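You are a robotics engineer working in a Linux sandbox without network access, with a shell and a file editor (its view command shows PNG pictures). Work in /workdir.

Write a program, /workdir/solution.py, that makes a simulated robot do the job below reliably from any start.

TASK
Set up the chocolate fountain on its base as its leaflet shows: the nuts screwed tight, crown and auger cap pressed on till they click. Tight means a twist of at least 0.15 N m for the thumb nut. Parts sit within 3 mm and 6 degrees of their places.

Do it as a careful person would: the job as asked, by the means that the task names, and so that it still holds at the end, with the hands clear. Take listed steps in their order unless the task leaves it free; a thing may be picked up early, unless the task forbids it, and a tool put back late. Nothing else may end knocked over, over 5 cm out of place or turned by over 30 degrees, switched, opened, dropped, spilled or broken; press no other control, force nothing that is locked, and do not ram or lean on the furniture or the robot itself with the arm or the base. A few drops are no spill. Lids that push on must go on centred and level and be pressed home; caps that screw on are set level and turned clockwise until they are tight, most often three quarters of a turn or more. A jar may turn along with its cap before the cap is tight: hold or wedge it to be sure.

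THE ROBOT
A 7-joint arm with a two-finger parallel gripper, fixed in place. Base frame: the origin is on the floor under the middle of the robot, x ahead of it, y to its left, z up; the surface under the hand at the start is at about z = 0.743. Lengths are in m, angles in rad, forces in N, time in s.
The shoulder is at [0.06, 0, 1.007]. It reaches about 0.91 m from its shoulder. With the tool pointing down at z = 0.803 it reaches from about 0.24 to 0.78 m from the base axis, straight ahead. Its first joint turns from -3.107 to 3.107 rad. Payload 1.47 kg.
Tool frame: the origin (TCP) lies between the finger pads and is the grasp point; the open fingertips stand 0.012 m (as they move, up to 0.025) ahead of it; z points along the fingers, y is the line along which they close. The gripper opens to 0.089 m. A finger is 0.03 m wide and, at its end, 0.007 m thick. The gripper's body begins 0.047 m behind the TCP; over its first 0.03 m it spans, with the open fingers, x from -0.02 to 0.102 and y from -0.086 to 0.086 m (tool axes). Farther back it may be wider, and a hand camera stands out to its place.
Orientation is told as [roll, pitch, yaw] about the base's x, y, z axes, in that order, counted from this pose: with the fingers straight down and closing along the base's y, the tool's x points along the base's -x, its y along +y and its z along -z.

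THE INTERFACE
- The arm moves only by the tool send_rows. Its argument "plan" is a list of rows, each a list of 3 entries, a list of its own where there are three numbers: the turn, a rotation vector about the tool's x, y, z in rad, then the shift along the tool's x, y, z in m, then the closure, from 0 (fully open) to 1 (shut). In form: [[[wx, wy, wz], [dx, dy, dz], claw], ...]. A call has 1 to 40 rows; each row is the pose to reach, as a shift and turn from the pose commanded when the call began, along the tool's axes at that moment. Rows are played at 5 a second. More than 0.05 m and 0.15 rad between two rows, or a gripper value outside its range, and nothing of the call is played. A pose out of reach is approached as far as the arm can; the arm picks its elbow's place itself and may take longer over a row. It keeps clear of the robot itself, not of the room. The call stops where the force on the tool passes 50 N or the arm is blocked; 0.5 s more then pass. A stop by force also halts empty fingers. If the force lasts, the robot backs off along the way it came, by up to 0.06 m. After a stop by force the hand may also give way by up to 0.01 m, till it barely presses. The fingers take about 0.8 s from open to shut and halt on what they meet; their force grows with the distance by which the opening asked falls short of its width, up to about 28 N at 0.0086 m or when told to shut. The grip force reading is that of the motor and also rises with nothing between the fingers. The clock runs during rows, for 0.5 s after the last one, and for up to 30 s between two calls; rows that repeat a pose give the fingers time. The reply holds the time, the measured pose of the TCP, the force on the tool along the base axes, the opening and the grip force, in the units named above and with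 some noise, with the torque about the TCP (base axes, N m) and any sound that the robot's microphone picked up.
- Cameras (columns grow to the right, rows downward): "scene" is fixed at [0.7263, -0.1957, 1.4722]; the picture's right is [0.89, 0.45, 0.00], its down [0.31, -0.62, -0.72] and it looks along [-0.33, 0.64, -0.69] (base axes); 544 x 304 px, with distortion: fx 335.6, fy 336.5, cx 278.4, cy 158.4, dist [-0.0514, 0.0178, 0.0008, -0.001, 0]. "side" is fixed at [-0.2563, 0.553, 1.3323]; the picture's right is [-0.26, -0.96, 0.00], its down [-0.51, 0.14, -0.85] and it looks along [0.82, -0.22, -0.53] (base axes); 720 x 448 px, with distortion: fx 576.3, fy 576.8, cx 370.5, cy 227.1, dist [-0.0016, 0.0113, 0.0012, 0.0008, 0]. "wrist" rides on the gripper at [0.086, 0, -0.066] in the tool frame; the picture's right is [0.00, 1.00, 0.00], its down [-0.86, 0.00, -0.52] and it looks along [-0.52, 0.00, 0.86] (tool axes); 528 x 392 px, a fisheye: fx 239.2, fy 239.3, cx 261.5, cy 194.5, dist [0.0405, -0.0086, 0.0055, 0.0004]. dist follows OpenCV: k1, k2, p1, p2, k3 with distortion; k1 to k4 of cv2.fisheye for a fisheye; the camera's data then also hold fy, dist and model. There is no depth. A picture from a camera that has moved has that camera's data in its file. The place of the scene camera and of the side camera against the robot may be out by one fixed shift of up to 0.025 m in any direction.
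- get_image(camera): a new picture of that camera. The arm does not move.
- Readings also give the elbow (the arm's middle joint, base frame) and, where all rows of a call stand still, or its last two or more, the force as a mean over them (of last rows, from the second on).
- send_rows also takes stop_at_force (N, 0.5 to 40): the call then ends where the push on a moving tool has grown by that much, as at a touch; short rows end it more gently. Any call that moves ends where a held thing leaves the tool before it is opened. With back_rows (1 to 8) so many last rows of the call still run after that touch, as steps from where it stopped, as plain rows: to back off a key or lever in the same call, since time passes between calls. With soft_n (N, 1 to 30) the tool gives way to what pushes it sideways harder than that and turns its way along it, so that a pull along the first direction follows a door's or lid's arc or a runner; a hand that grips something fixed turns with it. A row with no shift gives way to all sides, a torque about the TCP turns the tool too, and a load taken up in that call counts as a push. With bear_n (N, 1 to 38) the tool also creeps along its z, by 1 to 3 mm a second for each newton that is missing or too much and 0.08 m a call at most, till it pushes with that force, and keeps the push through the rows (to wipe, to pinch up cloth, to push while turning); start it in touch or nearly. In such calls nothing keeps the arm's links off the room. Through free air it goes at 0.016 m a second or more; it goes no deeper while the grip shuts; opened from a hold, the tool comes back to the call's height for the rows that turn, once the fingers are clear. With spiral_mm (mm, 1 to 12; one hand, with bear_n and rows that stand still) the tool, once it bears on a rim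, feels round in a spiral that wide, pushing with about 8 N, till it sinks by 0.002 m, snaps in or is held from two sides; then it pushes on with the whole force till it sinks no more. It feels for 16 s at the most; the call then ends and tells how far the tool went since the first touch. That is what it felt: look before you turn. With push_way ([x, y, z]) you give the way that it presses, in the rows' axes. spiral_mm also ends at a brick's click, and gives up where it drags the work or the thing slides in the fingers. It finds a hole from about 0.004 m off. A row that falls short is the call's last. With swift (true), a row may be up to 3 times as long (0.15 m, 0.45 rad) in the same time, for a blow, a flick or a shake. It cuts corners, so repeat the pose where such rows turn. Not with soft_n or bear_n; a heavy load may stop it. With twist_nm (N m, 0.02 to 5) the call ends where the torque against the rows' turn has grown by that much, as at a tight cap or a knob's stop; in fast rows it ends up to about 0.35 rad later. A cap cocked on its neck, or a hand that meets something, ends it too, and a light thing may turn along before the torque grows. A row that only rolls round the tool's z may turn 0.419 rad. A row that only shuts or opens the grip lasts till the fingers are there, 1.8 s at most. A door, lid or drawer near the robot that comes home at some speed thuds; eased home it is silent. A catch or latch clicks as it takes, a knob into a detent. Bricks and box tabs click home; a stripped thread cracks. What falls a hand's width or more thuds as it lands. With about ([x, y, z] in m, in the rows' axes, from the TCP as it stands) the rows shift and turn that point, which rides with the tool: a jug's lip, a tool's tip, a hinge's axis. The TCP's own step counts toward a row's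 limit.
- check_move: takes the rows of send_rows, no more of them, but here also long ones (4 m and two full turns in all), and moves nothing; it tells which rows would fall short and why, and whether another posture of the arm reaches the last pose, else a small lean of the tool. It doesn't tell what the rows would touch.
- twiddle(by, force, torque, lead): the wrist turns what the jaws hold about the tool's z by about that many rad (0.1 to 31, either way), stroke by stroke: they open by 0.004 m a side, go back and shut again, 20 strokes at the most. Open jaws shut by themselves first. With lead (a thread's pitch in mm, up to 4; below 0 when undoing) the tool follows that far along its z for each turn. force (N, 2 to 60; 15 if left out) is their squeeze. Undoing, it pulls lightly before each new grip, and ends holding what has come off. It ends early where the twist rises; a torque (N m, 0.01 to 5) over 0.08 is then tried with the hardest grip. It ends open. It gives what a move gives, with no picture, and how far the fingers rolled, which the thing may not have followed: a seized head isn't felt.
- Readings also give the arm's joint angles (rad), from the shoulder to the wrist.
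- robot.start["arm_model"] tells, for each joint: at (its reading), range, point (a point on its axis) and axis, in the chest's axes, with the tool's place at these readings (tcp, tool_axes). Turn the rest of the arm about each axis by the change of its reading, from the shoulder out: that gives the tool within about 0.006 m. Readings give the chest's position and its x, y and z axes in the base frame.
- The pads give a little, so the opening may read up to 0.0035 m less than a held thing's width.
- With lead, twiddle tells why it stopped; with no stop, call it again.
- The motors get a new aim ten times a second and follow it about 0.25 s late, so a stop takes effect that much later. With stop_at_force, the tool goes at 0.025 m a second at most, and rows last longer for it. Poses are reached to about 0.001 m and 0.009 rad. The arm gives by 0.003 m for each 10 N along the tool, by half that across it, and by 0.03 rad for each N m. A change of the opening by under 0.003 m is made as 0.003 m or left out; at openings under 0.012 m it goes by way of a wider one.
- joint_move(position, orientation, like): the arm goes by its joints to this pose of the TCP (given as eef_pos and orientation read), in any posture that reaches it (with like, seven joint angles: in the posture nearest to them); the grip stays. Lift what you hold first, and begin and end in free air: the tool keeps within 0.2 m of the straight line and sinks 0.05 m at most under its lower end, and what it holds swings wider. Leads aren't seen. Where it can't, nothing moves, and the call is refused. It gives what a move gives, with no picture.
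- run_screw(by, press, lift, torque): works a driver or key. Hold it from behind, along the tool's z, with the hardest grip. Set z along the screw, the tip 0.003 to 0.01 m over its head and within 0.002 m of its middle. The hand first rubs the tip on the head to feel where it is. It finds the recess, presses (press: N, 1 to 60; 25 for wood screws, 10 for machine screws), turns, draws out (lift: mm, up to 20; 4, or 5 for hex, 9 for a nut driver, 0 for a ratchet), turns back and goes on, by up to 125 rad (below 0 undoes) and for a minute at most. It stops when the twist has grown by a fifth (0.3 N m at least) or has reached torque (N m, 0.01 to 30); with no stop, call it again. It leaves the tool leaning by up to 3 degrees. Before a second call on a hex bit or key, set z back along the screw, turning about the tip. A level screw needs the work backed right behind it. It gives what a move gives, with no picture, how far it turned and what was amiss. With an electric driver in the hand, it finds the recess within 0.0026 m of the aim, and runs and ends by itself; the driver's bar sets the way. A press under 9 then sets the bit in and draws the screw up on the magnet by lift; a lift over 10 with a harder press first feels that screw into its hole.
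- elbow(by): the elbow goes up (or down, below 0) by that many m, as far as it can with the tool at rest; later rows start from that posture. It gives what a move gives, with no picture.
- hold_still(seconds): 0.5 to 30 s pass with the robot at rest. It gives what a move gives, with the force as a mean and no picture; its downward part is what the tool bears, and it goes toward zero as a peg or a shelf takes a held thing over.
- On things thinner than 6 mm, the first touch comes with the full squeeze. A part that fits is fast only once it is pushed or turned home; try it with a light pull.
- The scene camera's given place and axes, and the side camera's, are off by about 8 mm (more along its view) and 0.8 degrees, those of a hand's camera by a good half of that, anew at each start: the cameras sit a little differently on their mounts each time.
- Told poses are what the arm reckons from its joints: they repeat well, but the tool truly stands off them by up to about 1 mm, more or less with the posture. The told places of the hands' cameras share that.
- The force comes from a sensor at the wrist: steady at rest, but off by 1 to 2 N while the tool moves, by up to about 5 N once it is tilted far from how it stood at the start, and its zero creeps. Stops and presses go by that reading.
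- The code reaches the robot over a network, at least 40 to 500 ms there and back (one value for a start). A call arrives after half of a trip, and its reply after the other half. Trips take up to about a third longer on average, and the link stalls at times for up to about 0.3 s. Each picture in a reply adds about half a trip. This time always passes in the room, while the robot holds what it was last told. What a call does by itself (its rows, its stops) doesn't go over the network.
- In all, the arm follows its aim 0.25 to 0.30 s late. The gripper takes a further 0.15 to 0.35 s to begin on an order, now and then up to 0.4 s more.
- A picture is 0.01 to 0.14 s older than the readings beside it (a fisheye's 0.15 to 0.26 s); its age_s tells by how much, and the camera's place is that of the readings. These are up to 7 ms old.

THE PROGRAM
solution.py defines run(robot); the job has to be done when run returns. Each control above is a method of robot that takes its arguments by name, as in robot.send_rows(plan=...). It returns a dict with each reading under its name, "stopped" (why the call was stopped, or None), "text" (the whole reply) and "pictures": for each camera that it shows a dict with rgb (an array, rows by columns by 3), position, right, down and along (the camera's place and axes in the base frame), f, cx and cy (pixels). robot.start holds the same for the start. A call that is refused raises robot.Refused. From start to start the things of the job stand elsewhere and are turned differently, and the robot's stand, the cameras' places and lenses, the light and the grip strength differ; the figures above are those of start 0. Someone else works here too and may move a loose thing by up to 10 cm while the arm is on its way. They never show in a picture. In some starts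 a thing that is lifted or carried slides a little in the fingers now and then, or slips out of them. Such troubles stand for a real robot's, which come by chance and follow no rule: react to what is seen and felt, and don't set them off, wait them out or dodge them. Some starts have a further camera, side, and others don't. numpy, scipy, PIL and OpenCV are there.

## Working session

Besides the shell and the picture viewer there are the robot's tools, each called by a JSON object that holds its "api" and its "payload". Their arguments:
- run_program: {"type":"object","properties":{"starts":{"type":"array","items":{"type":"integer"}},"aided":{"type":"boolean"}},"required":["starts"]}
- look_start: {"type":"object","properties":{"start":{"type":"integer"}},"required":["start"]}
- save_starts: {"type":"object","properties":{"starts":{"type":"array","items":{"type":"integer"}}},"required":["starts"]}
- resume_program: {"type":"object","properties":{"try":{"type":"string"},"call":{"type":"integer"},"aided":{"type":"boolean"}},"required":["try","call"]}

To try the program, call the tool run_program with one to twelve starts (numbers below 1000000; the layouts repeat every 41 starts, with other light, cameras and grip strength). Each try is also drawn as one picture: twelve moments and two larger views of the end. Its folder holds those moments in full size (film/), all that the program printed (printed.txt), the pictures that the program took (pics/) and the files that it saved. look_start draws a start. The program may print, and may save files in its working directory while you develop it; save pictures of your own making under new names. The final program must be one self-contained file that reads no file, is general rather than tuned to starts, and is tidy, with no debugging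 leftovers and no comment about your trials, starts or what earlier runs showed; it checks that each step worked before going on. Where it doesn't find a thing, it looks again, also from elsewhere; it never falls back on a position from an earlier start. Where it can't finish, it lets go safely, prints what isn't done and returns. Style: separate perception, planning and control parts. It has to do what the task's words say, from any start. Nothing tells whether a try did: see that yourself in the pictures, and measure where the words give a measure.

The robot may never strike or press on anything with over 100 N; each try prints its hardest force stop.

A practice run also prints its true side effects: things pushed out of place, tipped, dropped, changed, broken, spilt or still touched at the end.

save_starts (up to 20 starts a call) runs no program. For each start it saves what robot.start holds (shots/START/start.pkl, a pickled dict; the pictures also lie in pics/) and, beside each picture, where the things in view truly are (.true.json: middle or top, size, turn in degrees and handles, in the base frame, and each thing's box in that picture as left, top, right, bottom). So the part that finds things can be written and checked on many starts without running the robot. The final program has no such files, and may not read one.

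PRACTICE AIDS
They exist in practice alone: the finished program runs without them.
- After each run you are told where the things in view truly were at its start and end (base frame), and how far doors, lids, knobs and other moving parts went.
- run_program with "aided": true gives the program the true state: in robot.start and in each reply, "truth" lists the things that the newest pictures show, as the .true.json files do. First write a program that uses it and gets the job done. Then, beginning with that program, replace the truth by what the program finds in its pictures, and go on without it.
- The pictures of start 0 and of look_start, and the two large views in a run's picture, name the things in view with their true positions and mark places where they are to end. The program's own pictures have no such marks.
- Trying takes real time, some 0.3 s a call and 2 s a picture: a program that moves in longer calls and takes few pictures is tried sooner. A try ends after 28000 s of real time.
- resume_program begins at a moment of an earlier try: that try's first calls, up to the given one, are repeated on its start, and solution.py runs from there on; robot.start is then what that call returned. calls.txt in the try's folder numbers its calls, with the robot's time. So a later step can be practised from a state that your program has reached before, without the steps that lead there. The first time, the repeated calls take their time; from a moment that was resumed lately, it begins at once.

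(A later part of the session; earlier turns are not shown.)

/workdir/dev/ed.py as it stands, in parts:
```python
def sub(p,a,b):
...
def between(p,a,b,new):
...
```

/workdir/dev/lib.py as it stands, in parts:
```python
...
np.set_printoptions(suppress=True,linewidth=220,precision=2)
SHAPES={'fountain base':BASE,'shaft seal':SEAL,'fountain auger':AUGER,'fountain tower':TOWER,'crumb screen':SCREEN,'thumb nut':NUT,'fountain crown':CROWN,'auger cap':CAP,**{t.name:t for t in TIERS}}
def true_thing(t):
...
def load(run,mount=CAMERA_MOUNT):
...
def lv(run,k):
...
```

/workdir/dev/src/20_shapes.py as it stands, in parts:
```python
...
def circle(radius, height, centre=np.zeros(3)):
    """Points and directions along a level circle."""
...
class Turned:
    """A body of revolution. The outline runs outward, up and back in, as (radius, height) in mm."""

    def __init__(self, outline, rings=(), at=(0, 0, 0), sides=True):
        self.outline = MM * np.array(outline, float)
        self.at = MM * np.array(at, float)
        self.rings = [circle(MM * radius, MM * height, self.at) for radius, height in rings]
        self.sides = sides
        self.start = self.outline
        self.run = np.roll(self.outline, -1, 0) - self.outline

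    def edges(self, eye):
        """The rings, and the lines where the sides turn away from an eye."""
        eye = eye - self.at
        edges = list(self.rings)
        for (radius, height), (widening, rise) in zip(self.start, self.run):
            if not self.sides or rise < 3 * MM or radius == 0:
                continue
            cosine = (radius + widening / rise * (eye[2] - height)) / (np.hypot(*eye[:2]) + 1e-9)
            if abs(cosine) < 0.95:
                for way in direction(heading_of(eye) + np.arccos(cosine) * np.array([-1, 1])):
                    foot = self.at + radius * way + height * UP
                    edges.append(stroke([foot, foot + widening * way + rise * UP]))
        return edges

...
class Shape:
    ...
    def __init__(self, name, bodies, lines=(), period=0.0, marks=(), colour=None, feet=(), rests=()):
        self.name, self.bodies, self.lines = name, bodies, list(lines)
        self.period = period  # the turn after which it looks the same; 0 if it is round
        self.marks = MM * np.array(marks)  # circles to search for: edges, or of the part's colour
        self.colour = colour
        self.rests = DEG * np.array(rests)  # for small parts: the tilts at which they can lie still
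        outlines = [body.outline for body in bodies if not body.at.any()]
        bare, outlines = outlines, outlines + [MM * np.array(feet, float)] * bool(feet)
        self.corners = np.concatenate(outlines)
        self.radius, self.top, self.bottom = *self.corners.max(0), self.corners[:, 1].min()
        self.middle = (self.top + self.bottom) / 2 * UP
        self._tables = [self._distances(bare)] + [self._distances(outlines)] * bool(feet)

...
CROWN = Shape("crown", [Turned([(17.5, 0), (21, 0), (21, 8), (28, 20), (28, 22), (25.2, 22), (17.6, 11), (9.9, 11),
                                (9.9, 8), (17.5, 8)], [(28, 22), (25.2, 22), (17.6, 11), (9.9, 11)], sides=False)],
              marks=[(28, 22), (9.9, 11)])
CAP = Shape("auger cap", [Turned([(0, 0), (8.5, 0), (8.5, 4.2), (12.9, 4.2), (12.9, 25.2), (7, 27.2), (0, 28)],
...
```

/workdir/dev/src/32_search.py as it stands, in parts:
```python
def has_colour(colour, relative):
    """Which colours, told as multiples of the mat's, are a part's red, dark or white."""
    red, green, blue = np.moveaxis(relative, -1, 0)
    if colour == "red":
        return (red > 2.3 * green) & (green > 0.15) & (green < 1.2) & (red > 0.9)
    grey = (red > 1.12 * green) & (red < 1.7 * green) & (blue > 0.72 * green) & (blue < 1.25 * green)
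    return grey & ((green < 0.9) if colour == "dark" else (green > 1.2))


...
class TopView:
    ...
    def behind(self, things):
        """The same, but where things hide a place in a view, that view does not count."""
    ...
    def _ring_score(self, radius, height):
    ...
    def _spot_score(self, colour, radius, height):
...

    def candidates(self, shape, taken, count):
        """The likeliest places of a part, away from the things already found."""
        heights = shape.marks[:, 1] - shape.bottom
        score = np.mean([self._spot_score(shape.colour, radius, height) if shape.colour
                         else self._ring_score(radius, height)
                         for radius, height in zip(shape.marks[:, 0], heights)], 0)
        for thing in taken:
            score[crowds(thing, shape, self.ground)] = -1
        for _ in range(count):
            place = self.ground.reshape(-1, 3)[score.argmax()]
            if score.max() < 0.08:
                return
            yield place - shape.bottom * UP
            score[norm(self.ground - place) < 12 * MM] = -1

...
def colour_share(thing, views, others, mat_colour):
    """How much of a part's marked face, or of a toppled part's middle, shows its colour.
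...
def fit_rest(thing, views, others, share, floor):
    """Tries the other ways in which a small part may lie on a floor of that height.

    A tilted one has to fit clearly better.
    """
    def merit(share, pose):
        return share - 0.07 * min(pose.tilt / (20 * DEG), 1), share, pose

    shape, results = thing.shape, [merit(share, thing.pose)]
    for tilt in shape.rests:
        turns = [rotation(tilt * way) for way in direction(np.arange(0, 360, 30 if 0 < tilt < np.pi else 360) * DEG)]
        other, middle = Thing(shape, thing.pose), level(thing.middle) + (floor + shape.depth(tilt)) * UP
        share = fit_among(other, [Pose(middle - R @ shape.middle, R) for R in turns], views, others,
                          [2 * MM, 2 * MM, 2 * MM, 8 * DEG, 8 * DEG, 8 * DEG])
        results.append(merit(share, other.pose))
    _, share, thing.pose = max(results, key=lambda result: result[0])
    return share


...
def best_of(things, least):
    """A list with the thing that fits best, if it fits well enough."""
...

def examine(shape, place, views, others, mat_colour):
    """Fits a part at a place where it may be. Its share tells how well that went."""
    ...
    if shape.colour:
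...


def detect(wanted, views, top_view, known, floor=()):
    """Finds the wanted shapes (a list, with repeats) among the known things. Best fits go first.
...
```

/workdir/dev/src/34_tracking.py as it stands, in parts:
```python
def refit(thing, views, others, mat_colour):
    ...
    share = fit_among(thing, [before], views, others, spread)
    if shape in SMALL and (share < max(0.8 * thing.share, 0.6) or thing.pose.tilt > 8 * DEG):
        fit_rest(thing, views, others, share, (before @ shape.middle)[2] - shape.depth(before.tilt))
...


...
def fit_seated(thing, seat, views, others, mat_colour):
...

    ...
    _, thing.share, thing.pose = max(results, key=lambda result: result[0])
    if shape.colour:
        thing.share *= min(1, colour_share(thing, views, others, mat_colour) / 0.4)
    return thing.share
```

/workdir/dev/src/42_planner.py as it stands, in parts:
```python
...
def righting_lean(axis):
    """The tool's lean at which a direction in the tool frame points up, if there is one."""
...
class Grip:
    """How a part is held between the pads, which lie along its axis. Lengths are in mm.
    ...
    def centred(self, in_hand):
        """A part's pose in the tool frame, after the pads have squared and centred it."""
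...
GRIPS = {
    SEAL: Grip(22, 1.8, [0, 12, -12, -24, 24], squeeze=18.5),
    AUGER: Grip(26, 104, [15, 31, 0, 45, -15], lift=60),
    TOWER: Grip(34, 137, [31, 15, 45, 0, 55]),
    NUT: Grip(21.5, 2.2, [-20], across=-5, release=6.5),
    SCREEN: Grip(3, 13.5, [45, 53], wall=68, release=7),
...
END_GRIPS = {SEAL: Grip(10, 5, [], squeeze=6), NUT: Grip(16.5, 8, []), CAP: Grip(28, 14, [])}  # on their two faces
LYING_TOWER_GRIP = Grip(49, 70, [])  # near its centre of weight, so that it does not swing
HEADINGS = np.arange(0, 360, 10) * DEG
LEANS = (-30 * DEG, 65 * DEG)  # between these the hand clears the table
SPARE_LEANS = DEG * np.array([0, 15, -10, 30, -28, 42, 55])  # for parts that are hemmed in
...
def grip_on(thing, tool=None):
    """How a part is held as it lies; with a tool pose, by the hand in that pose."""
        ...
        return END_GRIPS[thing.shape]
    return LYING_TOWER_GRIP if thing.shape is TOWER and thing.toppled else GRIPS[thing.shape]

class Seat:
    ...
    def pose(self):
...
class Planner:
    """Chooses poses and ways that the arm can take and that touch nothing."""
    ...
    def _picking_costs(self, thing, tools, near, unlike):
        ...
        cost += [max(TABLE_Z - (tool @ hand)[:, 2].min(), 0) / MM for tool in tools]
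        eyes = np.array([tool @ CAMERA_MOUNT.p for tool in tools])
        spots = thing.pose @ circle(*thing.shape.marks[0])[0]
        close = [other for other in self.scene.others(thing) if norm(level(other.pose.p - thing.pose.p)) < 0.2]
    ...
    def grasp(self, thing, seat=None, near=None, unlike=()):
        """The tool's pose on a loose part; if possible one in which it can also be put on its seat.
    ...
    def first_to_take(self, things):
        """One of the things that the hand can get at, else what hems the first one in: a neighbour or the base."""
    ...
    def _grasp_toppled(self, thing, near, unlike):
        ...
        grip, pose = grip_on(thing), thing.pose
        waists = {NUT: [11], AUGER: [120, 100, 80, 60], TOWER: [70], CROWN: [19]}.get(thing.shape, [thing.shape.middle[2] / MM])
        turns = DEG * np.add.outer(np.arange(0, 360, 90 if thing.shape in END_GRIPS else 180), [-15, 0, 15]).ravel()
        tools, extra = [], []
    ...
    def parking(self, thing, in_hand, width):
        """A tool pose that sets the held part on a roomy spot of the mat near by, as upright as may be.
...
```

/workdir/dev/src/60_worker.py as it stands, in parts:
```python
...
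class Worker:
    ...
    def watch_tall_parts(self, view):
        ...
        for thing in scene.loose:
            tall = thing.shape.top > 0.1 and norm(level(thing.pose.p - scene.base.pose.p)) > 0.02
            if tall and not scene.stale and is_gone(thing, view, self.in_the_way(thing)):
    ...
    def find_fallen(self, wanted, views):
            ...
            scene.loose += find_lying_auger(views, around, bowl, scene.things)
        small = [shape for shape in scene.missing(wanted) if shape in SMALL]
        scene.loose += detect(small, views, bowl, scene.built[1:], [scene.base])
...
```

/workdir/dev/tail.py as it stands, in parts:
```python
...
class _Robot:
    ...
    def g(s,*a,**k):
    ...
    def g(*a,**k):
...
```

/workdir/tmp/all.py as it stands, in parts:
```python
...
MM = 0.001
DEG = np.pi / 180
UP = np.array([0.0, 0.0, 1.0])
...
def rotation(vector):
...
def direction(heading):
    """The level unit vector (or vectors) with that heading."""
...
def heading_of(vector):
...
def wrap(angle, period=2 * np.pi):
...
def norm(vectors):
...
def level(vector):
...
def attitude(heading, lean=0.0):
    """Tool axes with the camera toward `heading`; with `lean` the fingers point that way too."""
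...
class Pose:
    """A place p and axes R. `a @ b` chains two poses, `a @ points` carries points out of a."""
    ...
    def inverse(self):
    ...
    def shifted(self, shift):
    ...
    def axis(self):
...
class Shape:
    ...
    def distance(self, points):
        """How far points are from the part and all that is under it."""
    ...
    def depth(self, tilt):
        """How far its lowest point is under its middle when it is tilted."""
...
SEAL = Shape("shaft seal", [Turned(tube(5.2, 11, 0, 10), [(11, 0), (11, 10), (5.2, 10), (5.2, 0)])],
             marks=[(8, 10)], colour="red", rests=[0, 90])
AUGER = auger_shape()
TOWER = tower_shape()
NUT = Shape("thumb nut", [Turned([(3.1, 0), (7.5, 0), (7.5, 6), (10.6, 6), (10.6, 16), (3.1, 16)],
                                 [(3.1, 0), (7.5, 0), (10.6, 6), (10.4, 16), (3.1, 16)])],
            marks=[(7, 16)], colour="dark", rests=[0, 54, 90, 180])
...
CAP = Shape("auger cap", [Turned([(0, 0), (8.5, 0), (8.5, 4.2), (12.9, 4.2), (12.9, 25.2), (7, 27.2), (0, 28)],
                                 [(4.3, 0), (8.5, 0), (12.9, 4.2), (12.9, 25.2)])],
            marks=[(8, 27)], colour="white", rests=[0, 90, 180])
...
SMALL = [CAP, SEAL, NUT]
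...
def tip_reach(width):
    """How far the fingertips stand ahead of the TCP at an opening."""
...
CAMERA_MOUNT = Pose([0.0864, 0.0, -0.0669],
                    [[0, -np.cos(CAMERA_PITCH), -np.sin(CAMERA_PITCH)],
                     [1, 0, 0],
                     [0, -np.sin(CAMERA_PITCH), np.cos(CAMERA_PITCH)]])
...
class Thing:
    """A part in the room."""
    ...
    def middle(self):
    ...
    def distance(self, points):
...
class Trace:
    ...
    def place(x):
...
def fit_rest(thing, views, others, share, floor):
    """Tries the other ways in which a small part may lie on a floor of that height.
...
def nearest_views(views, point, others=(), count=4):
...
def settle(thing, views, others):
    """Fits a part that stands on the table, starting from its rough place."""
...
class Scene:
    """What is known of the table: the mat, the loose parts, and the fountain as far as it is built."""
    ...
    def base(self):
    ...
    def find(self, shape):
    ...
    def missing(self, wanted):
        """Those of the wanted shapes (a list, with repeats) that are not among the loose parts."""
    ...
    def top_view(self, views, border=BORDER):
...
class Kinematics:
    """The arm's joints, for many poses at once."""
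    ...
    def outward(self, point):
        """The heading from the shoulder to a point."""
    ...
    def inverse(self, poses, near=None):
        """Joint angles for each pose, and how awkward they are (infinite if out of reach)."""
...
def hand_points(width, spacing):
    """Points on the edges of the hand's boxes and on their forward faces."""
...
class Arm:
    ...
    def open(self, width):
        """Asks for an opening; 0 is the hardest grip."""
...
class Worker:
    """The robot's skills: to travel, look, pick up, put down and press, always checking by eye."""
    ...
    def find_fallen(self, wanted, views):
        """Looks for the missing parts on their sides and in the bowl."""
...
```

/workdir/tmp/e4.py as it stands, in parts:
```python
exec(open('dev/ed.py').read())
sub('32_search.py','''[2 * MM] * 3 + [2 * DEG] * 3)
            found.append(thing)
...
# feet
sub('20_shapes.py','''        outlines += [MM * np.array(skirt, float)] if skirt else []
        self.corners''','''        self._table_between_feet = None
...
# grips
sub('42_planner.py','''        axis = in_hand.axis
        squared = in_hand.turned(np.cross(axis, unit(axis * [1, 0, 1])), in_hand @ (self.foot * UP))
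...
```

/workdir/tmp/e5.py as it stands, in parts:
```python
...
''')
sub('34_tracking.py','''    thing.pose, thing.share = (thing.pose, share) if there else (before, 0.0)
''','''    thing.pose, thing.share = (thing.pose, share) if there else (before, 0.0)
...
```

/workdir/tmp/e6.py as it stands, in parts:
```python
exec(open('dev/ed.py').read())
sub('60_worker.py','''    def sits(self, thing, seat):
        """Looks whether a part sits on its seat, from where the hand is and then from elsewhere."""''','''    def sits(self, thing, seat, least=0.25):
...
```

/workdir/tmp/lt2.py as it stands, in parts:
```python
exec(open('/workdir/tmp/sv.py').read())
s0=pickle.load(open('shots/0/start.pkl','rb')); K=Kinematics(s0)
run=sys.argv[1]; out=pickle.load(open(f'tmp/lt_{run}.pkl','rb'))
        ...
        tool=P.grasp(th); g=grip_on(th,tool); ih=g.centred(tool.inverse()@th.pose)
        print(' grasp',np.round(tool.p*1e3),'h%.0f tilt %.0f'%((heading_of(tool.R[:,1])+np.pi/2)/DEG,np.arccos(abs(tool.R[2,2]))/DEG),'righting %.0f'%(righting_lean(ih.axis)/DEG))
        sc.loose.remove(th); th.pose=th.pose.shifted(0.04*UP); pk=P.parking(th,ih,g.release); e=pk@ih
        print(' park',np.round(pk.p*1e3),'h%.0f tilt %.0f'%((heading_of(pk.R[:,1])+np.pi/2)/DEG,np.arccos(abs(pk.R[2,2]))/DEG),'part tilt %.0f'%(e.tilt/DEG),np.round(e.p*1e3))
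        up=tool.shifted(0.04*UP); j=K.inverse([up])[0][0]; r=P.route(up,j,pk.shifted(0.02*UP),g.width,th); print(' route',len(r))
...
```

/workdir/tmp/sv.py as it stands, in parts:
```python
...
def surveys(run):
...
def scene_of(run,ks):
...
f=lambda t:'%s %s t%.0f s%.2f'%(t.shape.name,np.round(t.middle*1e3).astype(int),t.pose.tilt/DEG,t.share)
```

View /workdir/tmp/a.png

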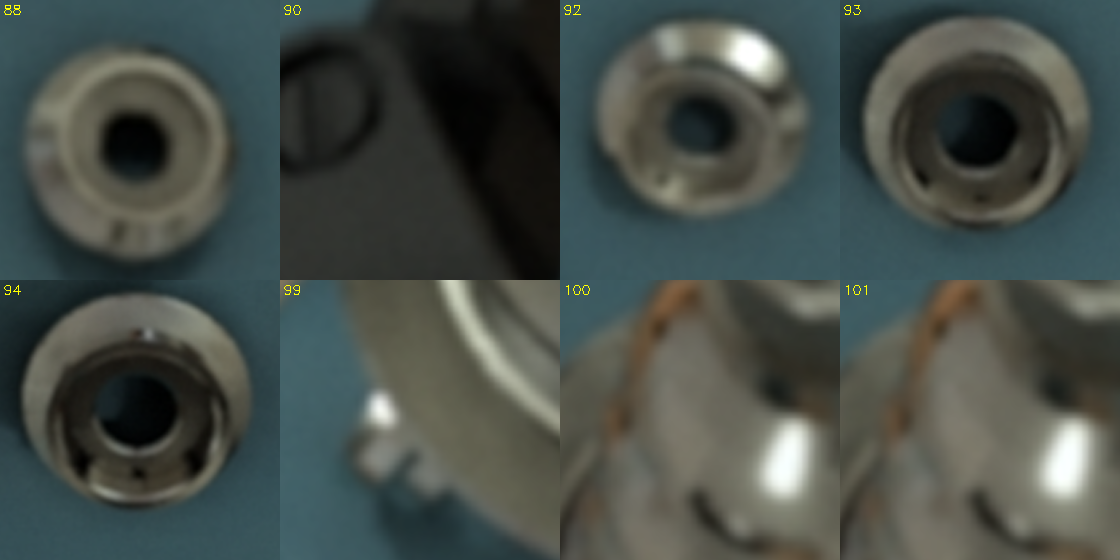

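```bash
cd /workdir && python3 - <<'EOF'
exec(open('dev/ed.py').read())
S='20_shapes.py'
sub(S,'''    """A body of revolution. The outline runs outward, up and back in, as (radius, height) in mm."""

    def __init__(self, outline, rings=(), at=(0, 0, 0), sides=True):
        self.outline = MM * np.array(outline, float)
        self.at = MM * np.array(at, float)
        self.rings = [circle(MM * radius, MM * height, self.at) for radius, height in rings]
''','''    """A body of revolution. The outline runs outward, up and back in, as (radius, height) in mm.

    `rings` are its circular edges, and `under` further ones that count only when it is not seen from above.
    """

    def __init__(self, outline, rings=(), at=(0, 0, 0), sides=True, under=()):
        self.outline = MM * np.array(outline, float)
        self.at = MM * np.array(at, float)
        self.rings, self.under = ([circle(MM * radius, MM * height, self.at) for radius, height in circles]
                                  for circles in (rings, under))
''')
sub(S,"        edges = list(self.rings)\n","        edges = self.rings + self.under * bool(eye[2] < 0.6 * norm(level(eye)))\n")
sub(S,'''[(28, 22), (25.2, 22), (17.6, 11), (9.9, 11)], sides=False)],
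              marks=[(28, 22), (9.9, 11)])''','''[(28, 22), (25.2, 22), (17.6, 11), (9.9, 11)], sides=False,
                               under=[(21, 0), (17.5, 0), (9.9, 8), (28, 20)])],
              marks=[(28, 22), (9.9, 11)], rests=[0, 64, 180])''')
sub(S,"# for small parts: the tilts at which they can lie still","# for parts that tumble: the tilts at which they can lie still")
EOF
cat > tmp/cr.py <<'EOF'
exec(open('/workdir/tmp/sv.py').read())
def truth(V):
    for v in V[::-1]:
        tr=[t for t in v.truth if 'crown' in t['name']]
        if tr: return tr[0]
for run in sys.argv[1:]:
  for ks in surveys(run):
    V,sc,wanted=scene_of(run,ks); tr=truth(V)
    if CROWN not in wanted or not tr: continue
    if tr['tilt']<5 and ks[0]>0: continue
    c=np.array(tr['centre']); others=sc.built
    if c[2]<.7: continue
    near=nearest_views(V,c,others); th=Thing(CROWN,Pose([c[0]+.002,c[1]-.002,sc.mat.p[2]])); t=time.time()
    if not near: print(run,ks[0],'hidden'); continue
    s0=settle(th,near,others); s=fit_rest(th,near,others,s0,sc.mat.p[2]-MM); th.share=s
    print(run,ks[0],len(ks),len(near),'true',c*1e3,tr['tilt'],'up %.2f'%s0,f(th),'%.0fs'%(time.time()-t),flush=True)
EOF
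(python3 tmp/cr.py 041_start287 > tmp/o1.txt 2>&1 &  python3 tmp/cr.py 035_start203 041_start310 041_start315 041_start299 > tmp/o2.txt 2>&1; wait); head -20 tmp/o1.txt tmp/o2.txt
```

```text
==> tmp/o1.txt <==
041_start287 0 6 4 true [369. 379. 754.] 0 up 0.55 crown [369 379 754] t1 s0.55 1s
041_start287 88 5 4 true [322. 439. 754.] 180 up 0.27 crown [322 439 754] t178 s0.51 1s
041_start287 104 11 4 true [518. 522. 766.] 64 up 0.13 crown [520 501 768] t69 s0.23 1s
041_start287 118 11 4 true [518. 522. 766.] 64 up 0.11 crown [520 520 769] t63 s0.33 1s
041_start287 132 11 4 true [518. 522. 766.] 64 up 0.14 crown [527 503 769] t62 s0.36 1s
041_start287 146 10 3 true [518. 522. 766.] 64 up 0.12 crown [520 521 768] t63 s0.32 1s
041_start287 159 11 4 true [518. 522. 766.] 64 up 0.12 crown [522 516 771] t62 s0.34 1s
041_start287 173 12 4 true [518. 522. 766.] 64 up 0.14 crown [522 518 768] t63 s0.31 1s

==> tmp/o2.txt <==
035_start203 0 6 4 true [329. 358. 754.] 0 up 0.63 crown [328 357 753] t1 s0.63 1s
035_start203 145 11 4 true [420. 400. 769.] 76 up 0.22 crown [420 400 768] t76 s0.43 1s
035_start203 156 10 4 true [420. 400. 769.] 76 up 0.20 crown [419 399 770] t77 s0.41 1s
035_start203 166 11 4 true [420. 400. 769.] 76 up 0.20 crown [420 400 769] t76 s0.42 1s
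035_start203 177 11 4 true [420. 400. 769.] 76 up 0.19 crown [419 399 769] t76 s0.42 1s
035_start203 188 10 4 true [420. 400. 769.] 76 up 0.23 crown [419 399 769] t76 s0.42 1s
035_start203 198 11 4 true [420. 400. 769.] 76 up 0.24 crown [419 399 769] t75 s0.48 1s
041_start310 0 6 3 true [354. 339. 754.] 0 up 0.79 crown [354 339 754] t0 s0.79 1s
041_start315 0 6 4 true [346. -36. 754.] 0 up 0.59 crown [345 -36 754] t1 s0.59 1s
041_start299 0 6 4 true [441. 320. 754.] 0 up 0.77 crown [440 320 755] t0 s0.77 1s
```

```bash
cd /workdir && python3 - <<'EOF'
exec(open('dev/ed.py').read())
S='32_search.py'
sub(S,"are a part's red, dark or white.","are a part's red, dark, white or any grey.")
sub(S,'''    return grey & ((green < 0.9) if colour == "dark" else (green > 1.2))''','''    return grey & {"dark": green < 0.9, "white": green > 1.2, "grey": True}[colour]''')
between(S,"    def candidates(self, shape, taken, count):","        for thing in taken:\n            score[crowds",'''    def candidates(self, shape, taken, count, on_edge=False):
        """The likeliest places of a part, away from the things already found. On its edge, it is a grey spot."""
        if on_edge:
            score = self._spot_score("grey", 0.6 * shape.radius, 0.8 * shape.radius)
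        else:
            score = np.mean([self._spot_score(shape.colour, radius, height - shape.bottom) if shape.colour
                             else self._ring_score(radius, height - shape.bottom) for radius, height in shape.marks], 0)
''')
sub(S,'''def examine(shape, place, views, others, mat_colour):''','''def find_lying_crown(views, on_mat, things):
    """A list with the crown, if it is seen on its edge."""
    places = on_mat.behind(things).candidates(CROWN, things, 5, on_edge=True)
    return best_of([examine(CROWN, place, views, things, on_mat.mat_colour) for place in places], 0.32)


def examine(shape, place, views, others, mat_colour):''')
sub(S,'''    if shape.colour:
        share *= min(1, colour_share(thing, near, others, mat_colour) / 0.6)
''','''    if shape is CROWN and share < 0.45:
        share = fit_rest(thing, near, others, share, place[2] - 1 * MM)
    if shape.colour:
        share *= min(1, colour_share(thing, near, others, mat_colour) / 0.6)
''')
sub(S,"Tries the other ways in which a small part may lie on a floor of that height.","Tries the other ways in which a part may lie on a floor of that height.")
sub('34_tracking.py',"    if shape in SMALL and (share < max(0.8 * thing.share, 0.6) or thing.pose.tilt > 8 * DEG):","    if len(shape.rests) and (share < max(0.8 * thing.share, 0.6 if shape in SMALL else 0.4) or thing.pose.tilt > 8 * DEG):")
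sub('60_worker.py','''        small = [shape for''','''        if CROWN in scene.missing(wanted):
            scene.loose += find_lying_crown(views, around, scene.things)
        small = [shape for''')
P='42_planner.py'
sub(P,'''HEADINGS = np.arange(0, 360, 10) * DEG
''','''SLEEVE_GRIP = Grip(42, 4, [])  # on the crown when it is upside down
HEADINGS = np.arange(0, 360, 10) * DEG
''')
sub(P,'''    return LYING_TOWER_GRIP if thing.shape''','''    if thing.shape is CROWN and thing.pose.tilt > 150 * DEG:
        return SLEEVE_GRIP
    return LYING_TOWER_GRIP if thing.shape''')
sub(P,'''        waists = {NUT: [11], AUGER: [120, 100, 80, 60], TOWER: [70], CROWN: [19]}.get(thing.shape, [thing.shape.middle[2] / MM])
''','''        waists = {SEAL: [5], AUGER: [120, 100, 80, 60], TOWER: [70], NUT: [11], CAP: [14],
                  CROWN: [-2 if grip is SLEEVE_GRIP else 19]}[thing.shape]
''')
EOF
cat > tmp/cr2.py <<'EOF'
exec(open('/workdir/tmp/sv.py').read())
s0=pickle.load(open('shots/0/start.pkl','rb')); K=Kinematics(s0)
def truth(V):
    for v in V[::-1]:
        tr=[t for t in v.truth if 'crown' in t['name']]
        if tr: return tr[0]
for run in sys.argv[1:]:
  for ks in surveys(run)[1:7]:
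    V,sc,wanted=scene_of(run,ks); tr=truth(V)
    if CROWN not in wanted or not tr or tr['tilt']<5: continue
    t=time.time(); sc.loose=detect(wanted,V,sc.top_view(V),sc.built); how='detect'
    if CROWN in sc.missing(wanted):
        how='edge'; tv=sc.top_view(V,.06); pl=list(tv.behind(sc.things).candidates(CROWN,sc.things,5,True))
        print('   cand',[f(examine(CROWN,p,V,sc.things,sc.mat_colour))[6:] for p in pl]); sc.loose+=find_lying_crown(V,tv,sc.things)
    print(run,ks[0],'true',np.array(tr['centre'])*1e3,tr['tilt'],how,[f(t) for t in sc.find(CROWN)],'%.0fs'%(time.time()-t),flush=True)
    for th in sc.find(CROWN):
        P=Planner(K,sc); print('   first',P.first_to_take([th]).shape.name)
        try:
            tool=P.grasp(th); g=grip_on(th,tool); ih=g.centred(tool.inverse()@th.pose)
            print('   grasp',np.round(tool.p*1e3),'h%.0f tilt %.0f'%((heading_of(tool.R[:,1])+np.pi/2)/DEG,np.arccos(abs(tool.R[2,2]))/DEG),'righting %.0f'%(righting_lean(ih.axis)/DEG),g.width)
            sc.loose.remove(th); th.pose=th.pose.shifted(0.04*UP); pk=P.parking(th,ih,g.release); e=pk@ih
            print('   park',np.round(pk.p*1e3),'h%.0f tilt %.0f'%((heading_of(pk.R[:,1])+np.pi/2)/DEG,np.arccos(abs(pk.R[2,2]))/DEG),'part tilt %.0f'%(e.tilt/DEG),np.round((e@CROWN.middle)*1e3))
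        except Trouble as e: print('  ',e)
EOF
(python3 tmp/cr2.py 041_start287 > tmp/o1.txt 2>&1 &  python3 tmp/cr2.py 035_start203 > tmp/o2.txt 2>&1; wait); cut -c1-220 tmp/o1.txt tmp/o2.txt | head -50
```

```text
041_start287 88 true [322. 439. 754.] 180 detect ['crown [322 439 754] t178 s0.51'] 7s
   first crown
   grasp [334. 433. 776.] h-28 tilt 28 righting 150 0.042
   park [311. 428. 784.] h-40 tilt 65 part tilt 85 [329. 414. 772.]
041_start287 104 true [518. 522. 766.] 64 detect ['crown [520 522 766] t63 s0.36'] 10s
   first base
   the hand cannot get at the toppled crown
041_start287 118 true [518. 522. 766.] 64 detect ['crown [519 522 768] t63 s0.34'] 10s
   first base
   the hand cannot get at the toppled crown
   cand ['[519 521 768] t63 s0.33', '[594  58 752] t1 s0.07', '[530 504 767] t64 s0.34', '[609  37 764] t54 s0.19', '[526 502 769] t62 s0.33']
041_start287 132 true [518. 522. 766.] 64 edge ['crown [530 504 767] t64 s0.34'] 19s
   first base
   the hand cannot get at the toppled crown
```

```bash
cd /workdir && cat > tmp/bf2.py <<'EOF'
exec(open('/workdir/tmp/sv.py').read())
s0=pickle.load(open('shots/0/start.pkl','rb')); K=Kinematics(s0); rng=np.random.default_rng(1)
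shape=NUT
v=lv('041_start297',40); sc=Scene(); sc.mat=v.mat; sc.loose=[]; b=v.built[0]; P=Planner(K,sc)
sc.built=[b,Thing(TOWER,b.pose)]; out=K.outward(b.pose.p); print('r',norm(level(b.pose.p-K.shoulder)))
pc=P._picking_costs
def dbg(thing,tools,near,unlike):
    j,c=K.inverse(tools); pts=hand_points(grip_on(thing).opening,7*MM); ok=np.isfinite(c)
    cl=np.array([t@pts for t in tools]); db=b.distance(cl); dt=sc.built[1].distance(cl); m=np.minimum(db,dt).min(1)
    free=m>1.5*MM
    k=np.argmax(np.where(ok,m,-1)); w=np.minimum(db,dt)[k].argmin()
    print('n',len(tools),'reach',ok.sum(),'free',free.sum(),'both',(ok&free).sum(),'best gap %.1f'%(m[k]*1e3),'base' if db[k,w]<dt[k,w] else 'tower','pt',np.round(pts[w]*1e3),end=' ')
    return pc(thing,tools,near,unlike)
P._picking_costs=dbg
for tilt in shape.rests[1:]:
    for r in (42,50,58):
        for a in np.arange(0,360,90):
            for _ in range(50):
                ang=out+(a+rng.uniform(-40,40))*DEG; R=rotation(tilt*direction(rng.uniform(0,6.3))); mid=b.pose.p+r*MM*direction(ang)+shape.depth(tilt)*UP
                th=Thing(shape,Pose(mid-R@shape.middle,R))
                if all(o.distance(mid+4*MM*UP)>9*MM for o in sc.built): break
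            else: continue
            sc.loose=[th]; print('t%d r%d a%d ax%d'%(tilt/DEG,r,wrap(ang-out)/DEG,wrap(heading_of(th.pose.axis)-ang,np.pi)/DEG),end=' ')
            try: T=P.grasp(th); print('E' if abs(th.pose.axis@T.R[:,1])>.7 else 'o')
            except Trouble: print('X')
EOF
python3 tmp/bf2.py | head -40
```

```text
r 0.6700535903875511
t54 r42 a0 ax42 n 336 reach 180 free 0 both 0 best gap -6.0 tower pt [  9.  24. -16.] X
t54 r42 a61 ax-19 n 336 reach 208 free 0 both 0 best gap -3.0 tower pt [ 20. -17. -15.] X
t54 r42 a164 ax47 n 336 reach 300 free 0 both 0 best gap 1.4 base pt [ 16. -24.  24.] X
t54 r42 a-63 ax-88 n 336 reach 212 free 0 both 0 best gap -2.3 base pt [-16. -24.  24.] X
t54 r50 a3 ax65 n 336 reach 107 free 0 both 0 best gap -5.7 tower pt [-20.   6. -48.] X
t54 r50 a110 ax-36 n 336 reach 262 free 0 both 0 best gap 0.5 base pt [ 3. 17. 24.] X
t54 r50 a166 ax-1 n 336 reach 280 free 10 both 8 best gap 7.0 base pt [16. 17. 24.] o
t54 r50 a-105 ax-30 n 336 reach 262 free 0 both 0 best gap 1.4 tower pt [-16.  17.  24.] X
t54 r58 a20 ax-38 n 336 reach 98 free 0 both 0 best gap -5.0 tower pt [-24.  17. -66.] X
t54 r58 a126 ax14 n 336 reach 298 free 1 both 1 best gap 1.8 base pt [-10.  24.  24.] o
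t54 r58 a-176 ax-23 n 336 reach 290 free 0 both 0 best gap 1.4 base pt [ 16. -24.  24.] X
t54 r58 a-117 ax-12 n 336 reach 287 free 0 both 0 best gap 1.1 base pt [-10.  24.  24.] X
t90 r42 a1 ax-79 n 252 reach 118 free 0 both 0 best gap -5.0 tower pt [-10.  17.  24.] X
t90 r42 a53 ax17 n 252 reach 166 free 1 both 0 best gap -2.0 tower pt [ -38.  -21. -120.] X
t90 r42 a176 ax85 n 252 reach 209 free 0 both 0 best gap -2.0 tower pt [ 86. -14. -66.] X
t90 r42 a-78 ax86 n 252 reach 184 free 2 both 2 best gap 2.9 tower pt [-16. -17.  24.] X
t90 r50 a7 ax-33 n 252 reach 86 free 0 both 0 best gap -5.0 tower pt [ 24. -17. -66.] X
t90 r50 a117 ax-53 n 252 reach 218 free 0 both 0 best gap -2.0 tower pt [-16. -24.  24.] X
t90 r50 a-179 ax-29 n 252 reach 237 free 0 both 0 best gap -2.0 tower pt [-16.  24.  24.] X
t90 r50 a-118 ax-66 n 252 reach 207 free 0 both 0 best gap -0.3 base pt [-10.  17.  24.] X
t90 r58 a14 ax-30 n 252 reach 65 free 1 both 0 best gap -5.0 tower pt [-24.   3. -73.] X
t90 r58 a65 ax-75 n 252 reach 167 free 0 both 0 best gap -2.0 tower pt [-40.   5. -82.] X
t90 r58 a155 ax-65 n 252 reach 216 free 3 both 3 best gap 4.2 base pt [16. 24. 24.] E
t90 r58 a-61 ax72 n 252 reach 164 free 3 both 0 best gap -1.4 base pt [ 16. -24.  24.] X
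t180 r42 a30 ax20 n 144 reach 112 free 0 both 0 best gap -3.0 tower pt [  31.   10. -100.] X
t180 r42 a62 ax-8 n 144 reach 128 free 0 both 0 best gap -2.0 tower pt [-16. -24.  24.] X
t180 r42 a170 ax4 n 144 reach 136 free 0 both 0 best gap -3.0 tower pt [ 65.   0. -88.] X
t180 r42 a-74 ax19 n 144 reach 128 free 0 both 0 best gap -2.0 tower pt [-16. -24.  24.] X
t180 r50 a12 ax23 n 144 reach 26 free 0 both 0 best gap -5.0 tower pt [ 20. -25. -48.] X
t180 r50 a119 ax-11 n 144 reach 136 free 0 both 0 best gap -2.0 tower pt [-16. -17.  24.] X
t180 r50 a-176 ax-52 n 144 reach 140 free 0 both 0 best gap -3.0 tower pt [-24.  17. -46.] X
t180 r50 a-50 ax18 n 144 reach 125 free 0 both 0 best gap -3.0 tower pt [ 24. -17. -46.] X
t180 r58 a15 ax-89 n 144 reach 12 free 0 both 0 best gap -6.3 base pt [-16. -24.  24.] X
t180 r58 a58 ax74 n 144 reach 125 free 0 both 0 best gap -2.8 base pt [ 16. -24.  24.] X
t180 r58 a162 ax10 n 144 reach 137 free 0 both 0 best gap -2.0 tower pt [ -57.  -16. -101.] X
t180 r58 a-104 ax13 n 144 reach 137 free 0 both 0 best gap -2.0 tower pt [-16.  24.  24.] X
```

```bash
cd /workdir && sed -e 's/^shape=NUT/shape=NUT; GRIPS[NUT].opening=float(sys.argv[1])*MM/' tmp/bf2.py > tmp/bf3.py && for o in 27.5 25.5; do python3 tmp/bf3.py $o | awk '{printf "%s", $NF}'; echo; done; python3 tmp/bf3.py 27.5 | grep X | cut -c1-110 | head -30
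```

```text
0.6700535903875511XXEXXXoXXooXXXXXXXXXXXEXXXXXXXXXXXXX
0.6700535903875511XXEXXXoXXoooXXXXXXXXXXEXXXXXXXXXXXXX
t54 r42 a0 ax42 n 336 reach 180 free 0 both 0 best gap -7.0 tower pt [10. 14.  5.] X
t54 r42 a61 ax-19 n 336 reach 208 free 0 both 0 best gap -3.0 tower pt [ 20. -14. -15.] X
t54 r42 a-63 ax-88 n 336 reach 212 free 1 both 0 best gap -2.0 tower pt [ -57.    5. -110.] X
t54 r50 a3 ax65 n 336 reach 107 free 0 both 0 best gap -5.0 tower pt [-20.   0. -48.] X
t54 r50 a110 ax-36 n 336 reach 262 free 0 both 0 best gap -0.9 base pt [ 3. 14. 25.] X
t54 r50 a-105 ax-30 n 336 reach 262 free 0 both 0 best gap 1.0 tower pt [-16.  17.  25.] X
t54 r58 a20 ax-38 n 336 reach 98 free 0 both 0 best gap -5.0 base pt [ 16. -17.  25.] X
t54 r58 a-117 ax-12 n 336 reach 287 free 0 both 0 best gap 1.4 base pt [ 16. -21.  25.] X
t90 r42 a1 ax-79 n 252 reach 118 free 0 both 0 best gap -5.0 tower pt [ 20.  14. -15.] X
t90 r42 a53 ax17 n 252 reach 166 free 1 both 0 best gap -2.0 tower pt [ -38.  -21. -120.] X
t90 r42 a176 ax85 n 252 reach 209 free 0 both 0 best gap 0.9 base pt [ -3. -28.  15.] X
t90 r42 a-78 ax86 n 252 reach 184 free 1 both 1 best gap 2.0 base pt [16. 14. 25.] X
t90 r50 a7 ax-33 n 252 reach 86 free 0 both 0 best gap -5.0 tower pt [ 24. -17. -73.] X
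t90 r50 a117 ax-53 n 252 reach 218 free 0 both 0 best gap -1.4 base pt [16. 21. 25.] X
t90 r50 a-179 ax-29 n 252 reach 237 free 0 both 0 best gap -0.3 base pt [-10. -21.  25.] X
t90 r50 a-118 ax-66 n 252 reach 207 free 0 both 0 best gap -0.9 base pt [-10.  21.  25.] X
t90 r58 a14 ax-30 n 252 reach 65 free 0 both 0 best gap -5.0 tower pt [-24.   3. -73.] X
t90 r58 a65 ax-75 n 252 reach 167 free 0 both 0 best gap -1.0 tower pt [-16. -21.  25.] X
t90 r58 a-61 ax72 n 252 reach 164 free 3 both 0 best gap -1.0 base pt [ 16. -21.  25.] X
t180 r42 a30 ax20 n 144 reach 112 free 0 both 0 best gap -3.0 tower pt [  31.   10. -100.] X
t180 r42 a62 ax-8 n 144 reach 128 free 0 both 0 best gap -3.0 tower pt [16. 14. 25.] X
t180 r42 a170 ax4 n 144 reach 136 free 0 both 0 best gap -3.0 tower pt [-24.  17. -46.] X
t180 r42 a-74 ax19 n 144 reach 128 free 0 both 0 best gap -2.0 tower pt [ -40.    5. -120.] X
t180 r50 a12 ax23 n 144 reach 26 free 0 both 0 best gap -5.0 tower pt [ 20. -26. -60.] X
t180 r50 a119 ax-11 n 144 reach 136 free 0 both 0 best gap -2.0 tower pt [-16. -21.  25.] X
t180 r50 a-176 ax-52 n 144 reach 140 free 0 both 0 best gap -3.0 tower pt [-16. -21.  25.] X
t180 r50 a-50 ax18 n 144 reach 125 free 0 both 0 best gap -3.0 tower pt [10. 14. 25.] X
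t180 r58 a15 ax-89 n 144 reach 12 free 0 both 0 best gap -5.4 base pt [-16. -21.  25.] X
t180 r58 a58 ax74 n 144 reach 125 free 0 both 0 best gap -3.0 tower pt [-16. -21.  25.] X
t180 r58 a162 ax10 n 144 reach 137 free 0 both 0 best gap -2.0 tower pt [ -57.  -16. -101.] X
```

```bash
cd /workdir && cat tmp/rg.py | head -30; (python3 tmp/rg.py 0 > tmp/o1.txt 2>&1 &  python3 tmp/rg.py 1 > tmp/o2.txt 2>&1; wait); cut -c1-200 tmp/o1.txt tmp/o2.txt | head -60
```

```text
import os; os.environ['OMP_NUM_THREADS']=os.environ['OPENBLAS_NUM_THREADS']='1'
exec(open('/workdir/dev/lib.py').read()); cv2.setNumThreads(1)
S=[s for s in pickle.load(open('tmp/surveys.pkl','rb')) if s['next'] is not None and len(s['ks'])>2]
S=[s for s in S if s['n']==0 and s['run'][:3] in('029','030','031','039') or s['run'] in('039_start92','039_start86','035_start221','035_start215','038_start206','036_start209','037_start212') and s['n'] or s['run']=='039_start82' and s['n']%3==1]
for s in S[int(sys.argv[1])::2]:
    V=[lv(s['run'],k) for k in s['ks']]; w=lv(s['run'],s['next']); mount=Pose(*w.d['mount']); t0=time.process_time()
    for v in V: v.camera=v.tool@mount
    sc=Scene(); sc.mat=w.mat; sc.mat_colour=w.d['mat_colour']; sc.built=w.built; wanted=LEAFLET[len(w.built)-1:]
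    sc.loose=detect(wanted,V,sc.top_view(V),sc.built)
    sc.loose+=detect([x for x in sc.missing(wanted) if x in SMALL],V,sc.bowl_view(V),sc.built[1:],[sc.base])
    f=lambda t:'%s %s t%.0f s%.2f'%(t.shape.name,np.round(t.middle*1e3).astype(int),t.pose.tilt/DEG,t.share)
    same=lambda a,b:a.shape is b.shape and norm(a.middle-b.middle)<.005 and abs(a.pose.tilt-b.pose.tilt)<.3
    print(s['run'],s['call'],len(V),'least %.2f'%min(t.share for t in sc.loose),'NEW',[f(t) for t in sc.loose if not any(same(t,u) for u in w.loose)],'LOST',[f(t) for t in w.loose if not any(same(t,u) for u in sc.loose)],'MISS',[x.name for x in sc.missing(wanted)],'%.0fs'%(time.process_time()-t0),flush=True)
Still running in the background as job /tmp/bash_jobs.1000/e47527cf26ff (pid 26697).
```

```bash
cd /workdir && python3 - <<'EOF'
exec(open('dev/ed.py').read())
sub('60_worker.py',"tall = thing.shape.top > 0.1 and norm(level(thing.pose.p - scene.base.pose.p)) > 0.02","tall = thing.shape.top > 0.1 and not thing.toppled and norm(level(thing.pose.p - scene.base.pose.p)) > 0.02")
sub('42_planner.py',"LYING_TOWER_GRIP = Grip(49, 70, [])","LYING_TOWER_GRIP = Grip(50, 74, [])")
sub('42_planner.py',"TOWER: [70]","TOWER: [74]")
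EOF
cat > tmp/sc.py <<'EOF'
exec(open('/workdir/tmp/sv.py').read())
for shape,tilt,w,g in ((TOWER,97,74,LYING_TOWER_GRIP),(CROWN,64,19,GRIPS[CROWN]),(CROWN,180,-2,SLEEVE_GRIP)):
    R=rotation([0,tilt*DEG,0])@rotation(np.pi*UP); th=Thing(shape,Pose([0,0,0],R)); pts=hand_points(g.opening,4*MM)
    for turn in (0,15,180):
        row=[]
        for lean in (-28,-10,0,15,30):
            for ac in (-8,7):
                axes=attitude(turn*DEG,lean*DEG); T=Pose(th.pose@(w*MM*UP)-axes@[ac*MM,0,tip_reach(g.width)-9*MM],axes)
                row.append(th.distance(T@pts).min()*1e3)
        print(shape.name,tilt,turn,np.round(row))
EOF
python3 tmp/sc.py
```

```text
tower 97 0 [ 8.  6.  8.  6.  8.  6.  8.  4.  1. -6.]
tower 97 15 [ 2. -3.  2. -2.  2. -3.  2. -3. -1. -7.]
tower 97 180 [-7.  2.  6.  8.  6.  8.  6.  8.  6.  8.]
crown 64 0 [7. 7. 7. 7. 7. 7. 7. 7. 7. 7.]
crown 64 15 [3. 3. 3. 3. 3. 2. 4. 3. 4. 3.]
crown 64 180 [7. 7. 7. 7. 7. 7. 7. 7. 7. 7.]
crown 180 0 [-1. -1. -1. -1. -1. -1. -1. -1. -1. -1.]
crown 180 15 [-1. -1. -1. -1. -1. -1. -1. -1. -1. -1.]
crown 180 180 [-1. -1. -1. -1. -1. -1. -1. -1. -1. -1.]
```

```bash
cd /workdir && cut -c1-190 tmp/o1.txt tmp/o2.txt | awk '!/NEW \[\] LOST \[\] MISS \[\]/' | head -30; cat tmp/o1.txt tmp/o2.txt | wc -l; python3 - <<'EOF'
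exec(open('dev/ed.py').read())
sub('42_planner.py','''        eyes = np.array([tool @ CAMERA_MOUNT.p for tool in tools])
''','''        if grip is LYING_TOWER_GRIP:  # one of its feet stands up
            cost += [0 if thing.distance(tool @ hand).min() > 1 * MM else np.inf for tool in tools]
        eyes = np.array([tool @ CAMERA_MOUNT.p for tool in tools])
''')
EOF
python3 tmp/lt2.py 041_start321 | head -6
```

```text
035_start215 412 9 least 0.57 NEW ['thumb nut [661 302 827] t4 s0.57'] LOST [] MISS [] 30s
035_start215 517 11 least 0.56 NEW ['crumb screen [329 346 755] t0 s0.56', 'smallest tier [569 215 757] t1 s0.71', 'crown [487 286 755] t0 s0.67', 'largest tier [827 232 757] t0 s0.67', 'sma
035_start215 577 5 least 0.52 NEW [] LOST ['thumb nut [586 416 824] t75 s0.00'] MISS ['thumb nut'] 22s
035_start221 329 11 least 0.37 NEW ['thumb nut [537 349 754] t92 s0.37'] LOST [] MISS [] 27s
035_start221 501 11 least 0.37 NEW ['crumb screen [354 367 754] t0 s0.69', 'largest tier [818 203 755] t0 s0.80', 'smallest tier [582 196 756] t0 s0.78', 'crown [484 289 754] t0 s0.76', 'sma
035_start221 580 11 least 0.37 NEW ['crumb screen [354 366 755] t0 s0.69', 'largest tier [818 203 755] t0 s0.81', 'smallest tier [582 196 757] t0 s0.77', 'crown [484 289 754] t0 s0.77', 'sma
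039_start92 417 5 least 0.66 NEW ['thumb nut [645 459 751] t3 s0.66'] LOST ['thumb nut [793   4 753] t117 s0.00'] MISS [] 17s
039_start92 487 11 least 0.72 NEW ['crumb screen [329 346 756] t0 s0.72', 'crown [487 286 755] t0 s0.87', 'largest tier [827 232 757] t0 s0.85', 'smallest tier [569 215 758] t0 s0.82', 'smal
039_start92 529 5 least 0.74 NEW ['crumb screen [328 346 756] t1 s0.74', 'largest tier [827 232 757] t0 s0.85', 'smallest tier [568 216 757] t0 s0.85', 'large tier [669  43 758] t0 s0.83', '
039_start92 588 11 least 0.72 NEW ['crumb screen [329 345 755] t0 s0.75', 'crown [487 285 755] t0 s0.86', 'largest tier [827 231 758] t0 s0.83', 'smallest tier [569 215 758] t1 s0.81', 'larg
039_start92 629 5 least 0.77 NEW ['crumb screen [328 346 756] t0 s0.77', 'largest tier [827 232 757] t0 s0.85', 'smallest tier [569 215 758] t0 s0.84', 'crown [487 286 756] t0 s0.84', 'large
035_start215 277 11 least 0.56 NEW [] LOST [] MISS ['thumb nut'] 30s
035_start215 480 11 least 0.58 NEW ['crumb screen [329 346 755] t0 s0.58', 'smallest tier [569 216 757] t0 s0.69', 'largest tier [827 232 757] t0 s0.69', 'small tier [690 169 757] t0 s0.64',
035_start215 558 11 least 0.57 NEW ['crumb screen [329 346 756] t0 s0.58', 'smallest tier [569 216 757] t1 s0.72', 'largest tier [827 232 757] t0 s0.68', 'crown [487 286 755] t0 s0.63', 'sma
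035_start215 631 10 least 0.57 NEW ['crumb screen [329 346 755] t0 s0.57', 'largest tier [828 232 757] t1 s0.70', 'smallest tier [569 216 757] t0 s0.67', 'crown [451 252 754] t0 s0.62', 'lar
035_start221 461 10 least 0.36 NEW ['crumb screen [354 366 755] t1 s0.64', 'largest tier [817 202 757] t1 s0.79', 'crown [484 289 754] t0 s0.76', 'smallest tier [582 196 756] t0 s0.76', 'lar
035_start221 541 11 least 0.36 NEW ['crumb screen [354 367 755] t1 s0.64', 'crown [485 289 754] t0 s0.81', 'smallest tier [582 196 756] t0 s0.80', 'largest tier [817 202 756] t0 s0.74', 'sma
035_start221 621 11 least 0.33 NEW ['thumb nut [536 348 753] t92 s0.33'] LOST ['thumb nut [599 359 820] t6 s0.00'] MISS ['thumb nut'] 31s
039_start92 156 5 least 0.74 NEW ['thumb nut [645 459 750] t3 s0.82'] LOST ['thumb nut [790   2 753] t116 s0.00'] MISS [] 19s
039_start92 445 5 least 0.73 NEW ['thumb nut [644 459 752] t4 s0.80'] LOST ['thumb nut [791   0 753] t116 s0.00'] MISS [] 18s
039_start92 506 5 least 0.74 NEW ['thumb nut [644 459 751] t3 s0.75'] LOST ['thumb nut [731 -57 754] t86 s0.00'] MISS [] 17s
039_start92 550 5 least 0.74 NEW ['crumb screen [329 346 756] t0 s0.74', 'largest tier [827 231 757] t0 s0.85', 'smallest tier [569 215 757] t0 s0.84', 'crown [487 286 755] t0 s0.83', 'large
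039_start92 609 5 least 0.75 NEW ['crumb screen [328 346 756] t0 s0.75', 'largest tier [827 231 757] t0 s0.85', 'smallest tier [568 215 757] t0 s0.85', 'large tier [669  42 758] t0 s0.84', '
039_start92 648 5 least 0.72 NEW ['thumb nut [644 459 752] t4 s0.84'] LOST ['thumb nut [781 -11 753] t115 s0.00'] MISS [] 17s
71
tower [589 482 766] t97 s0.35 axis h1 out 42 r 0.715 mat [-138.  188.   23.] base base [606 313 790] t0 s0.00
 refit True tower [589 482 765] t97 s0.39 1s
 first tower [589 482 765] t97 s0.39 0s
 grasp [588. 481. 781.] h-14 tilt 15 righting 113
 park [486. 525. 808.] h20 tilt 15 part tilt 97 [413. 498. 802.]
 route 9
```

```bash
cd /workdir && grep -l "find_lying_auger" tmp/*.py | head; grep -l "<auger \[[^]]*\] t\(8\|9\)[0-9]\." runs/03*/log.txt runs/04*/log.txt | head; cat > tmp/la2.py <<'EOF'
exec(open('/workdir/tmp/sv.py').read())
for run in sys.argv[1:]:
  n=0
  for ks in surveys(run)[1:]:
    V,sc,wanted=scene_of(run,ks); tr=[t for v in V for t in v.truth if t['name']=='fountain auger']
    if AUGER not in wanted or not tr or tr[-1]['tilt']<30: continue
    n+=1
    if n>2: break
    t=time.time(); sc.loose=detect(wanted,V,sc.top_view(V),sc.built); W=Worker.__new__(Worker); W.scene=sc; W.find_fallen(wanted,V)
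    print(run,ks[0],'true',np.array(tr[-1]['centre'])*1e3,tr[-1]['tilt'],[f(t) for t in sc.find(AUGER)],'miss',[x.name for x in sc.missing(wanted)],'%.0fs'%(time.time()-t),flush=True)
EOF
```

```text
tmp/all.py
tmp/e4.py
tmp/la2.py
tmp/la3.py
tmp/la4.py
runs/034_start75/log.txt
runs/034_start79/log.txt
```

```bash
cd /workdir && ls runs | grep "^03[2-8]" | tr '\n' ' '; grep -l "chaos auger [0-9]" runs/*/printed.txt | head -20; R=$(grep -l "chaos auger [0-9]" runs/*/printed.txt | cut -d/ -f2); (python3 tmp/la2.py $(echo "$R" | sed -n '1~2p') > tmp/o1.txt 2>&1 &  python3 tmp/la2.py $(echo "$R" | sed -n '2~2p') > tmp/o2.txt 2>&1; wait); cut -c1-200 tmp/o1.txt tmp/o2.txt | head -30
```

```text
032_start44 032_start53 032_start71 032_start76 032_start79 032_start81 033_start72 033_start75 033_start76 033_start79 034_start75 034_start79 035_start200 035_start203 035_start206 035_start209 035_start212 035_start215 035_start218 035_start221 036_start209 037_start212 038_start206 runs/032_start53/printed.txt
runs/032_start71/printed.txt
runs/032_start76/printed.txt
runs/032_start79/printed.txt
runs/032_start81/printed.txt
runs/033_start72/printed.txt
runs/033_start75/printed.txt
runs/033_start76/printed.txt
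runs/033_start79/printed.txt
runs/034_start75/printed.txt
runs/034_start79/printed.txt
runs/041_start321/printed.txt
Still running in the background as job /tmp/bash_jobs.1000/3ef90a09aa29 (pid 26920).
```

```bash
cd /workdir && sleep 120; cut -c1-200 tmp/o1.txt tmp/o2.txt | head -30
```

```text
032_start53 14 true [558. 453. 756.] 90 ['auger [559 454 757] t92 s0.43'] miss [] 90s
032_start76 14 true [573.  68. 756.] 90 ['auger [572  68 755] t92 s0.44'] miss [] 95s
033_start75 14 true [626. 335. 833.] 85 ['auger [626 334 833] t85 s0.50'] miss [] 90s
033_start75 28 true [626. 335. 833.] 85 ['auger [627 334 833] t85 s0.53'] miss [] 87s
033_start79 14 true [468. 418. 836.] 98 ['auger [468 418 837] t97 s0.56'] miss [] 82s
033_start79 28 true [468. 418. 836.] 98 ['auger [467 419 837] t98 s0.57'] miss [] 75s
034_start79 14 true [471. 433. 840.] 101 [] miss ['auger'] 65s
034_start79 28 true [471. 433. 840.] 101 ['auger [476 424 838] t96 s0.35'] miss [] 47s
032_start79 14 true [289. 496. 756.] 90 ['auger [288 497 756] t90 s0.60'] miss [] 93s
034_start75 14 true [603. 355. 839.] 100 ['auger [603 354 839] t101 s0.47'] miss [] 58s
034_start75 27 true [486. 293. 756.] 90 ['auger [486 293 756] t90 s0.53'] miss [] 74s
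```

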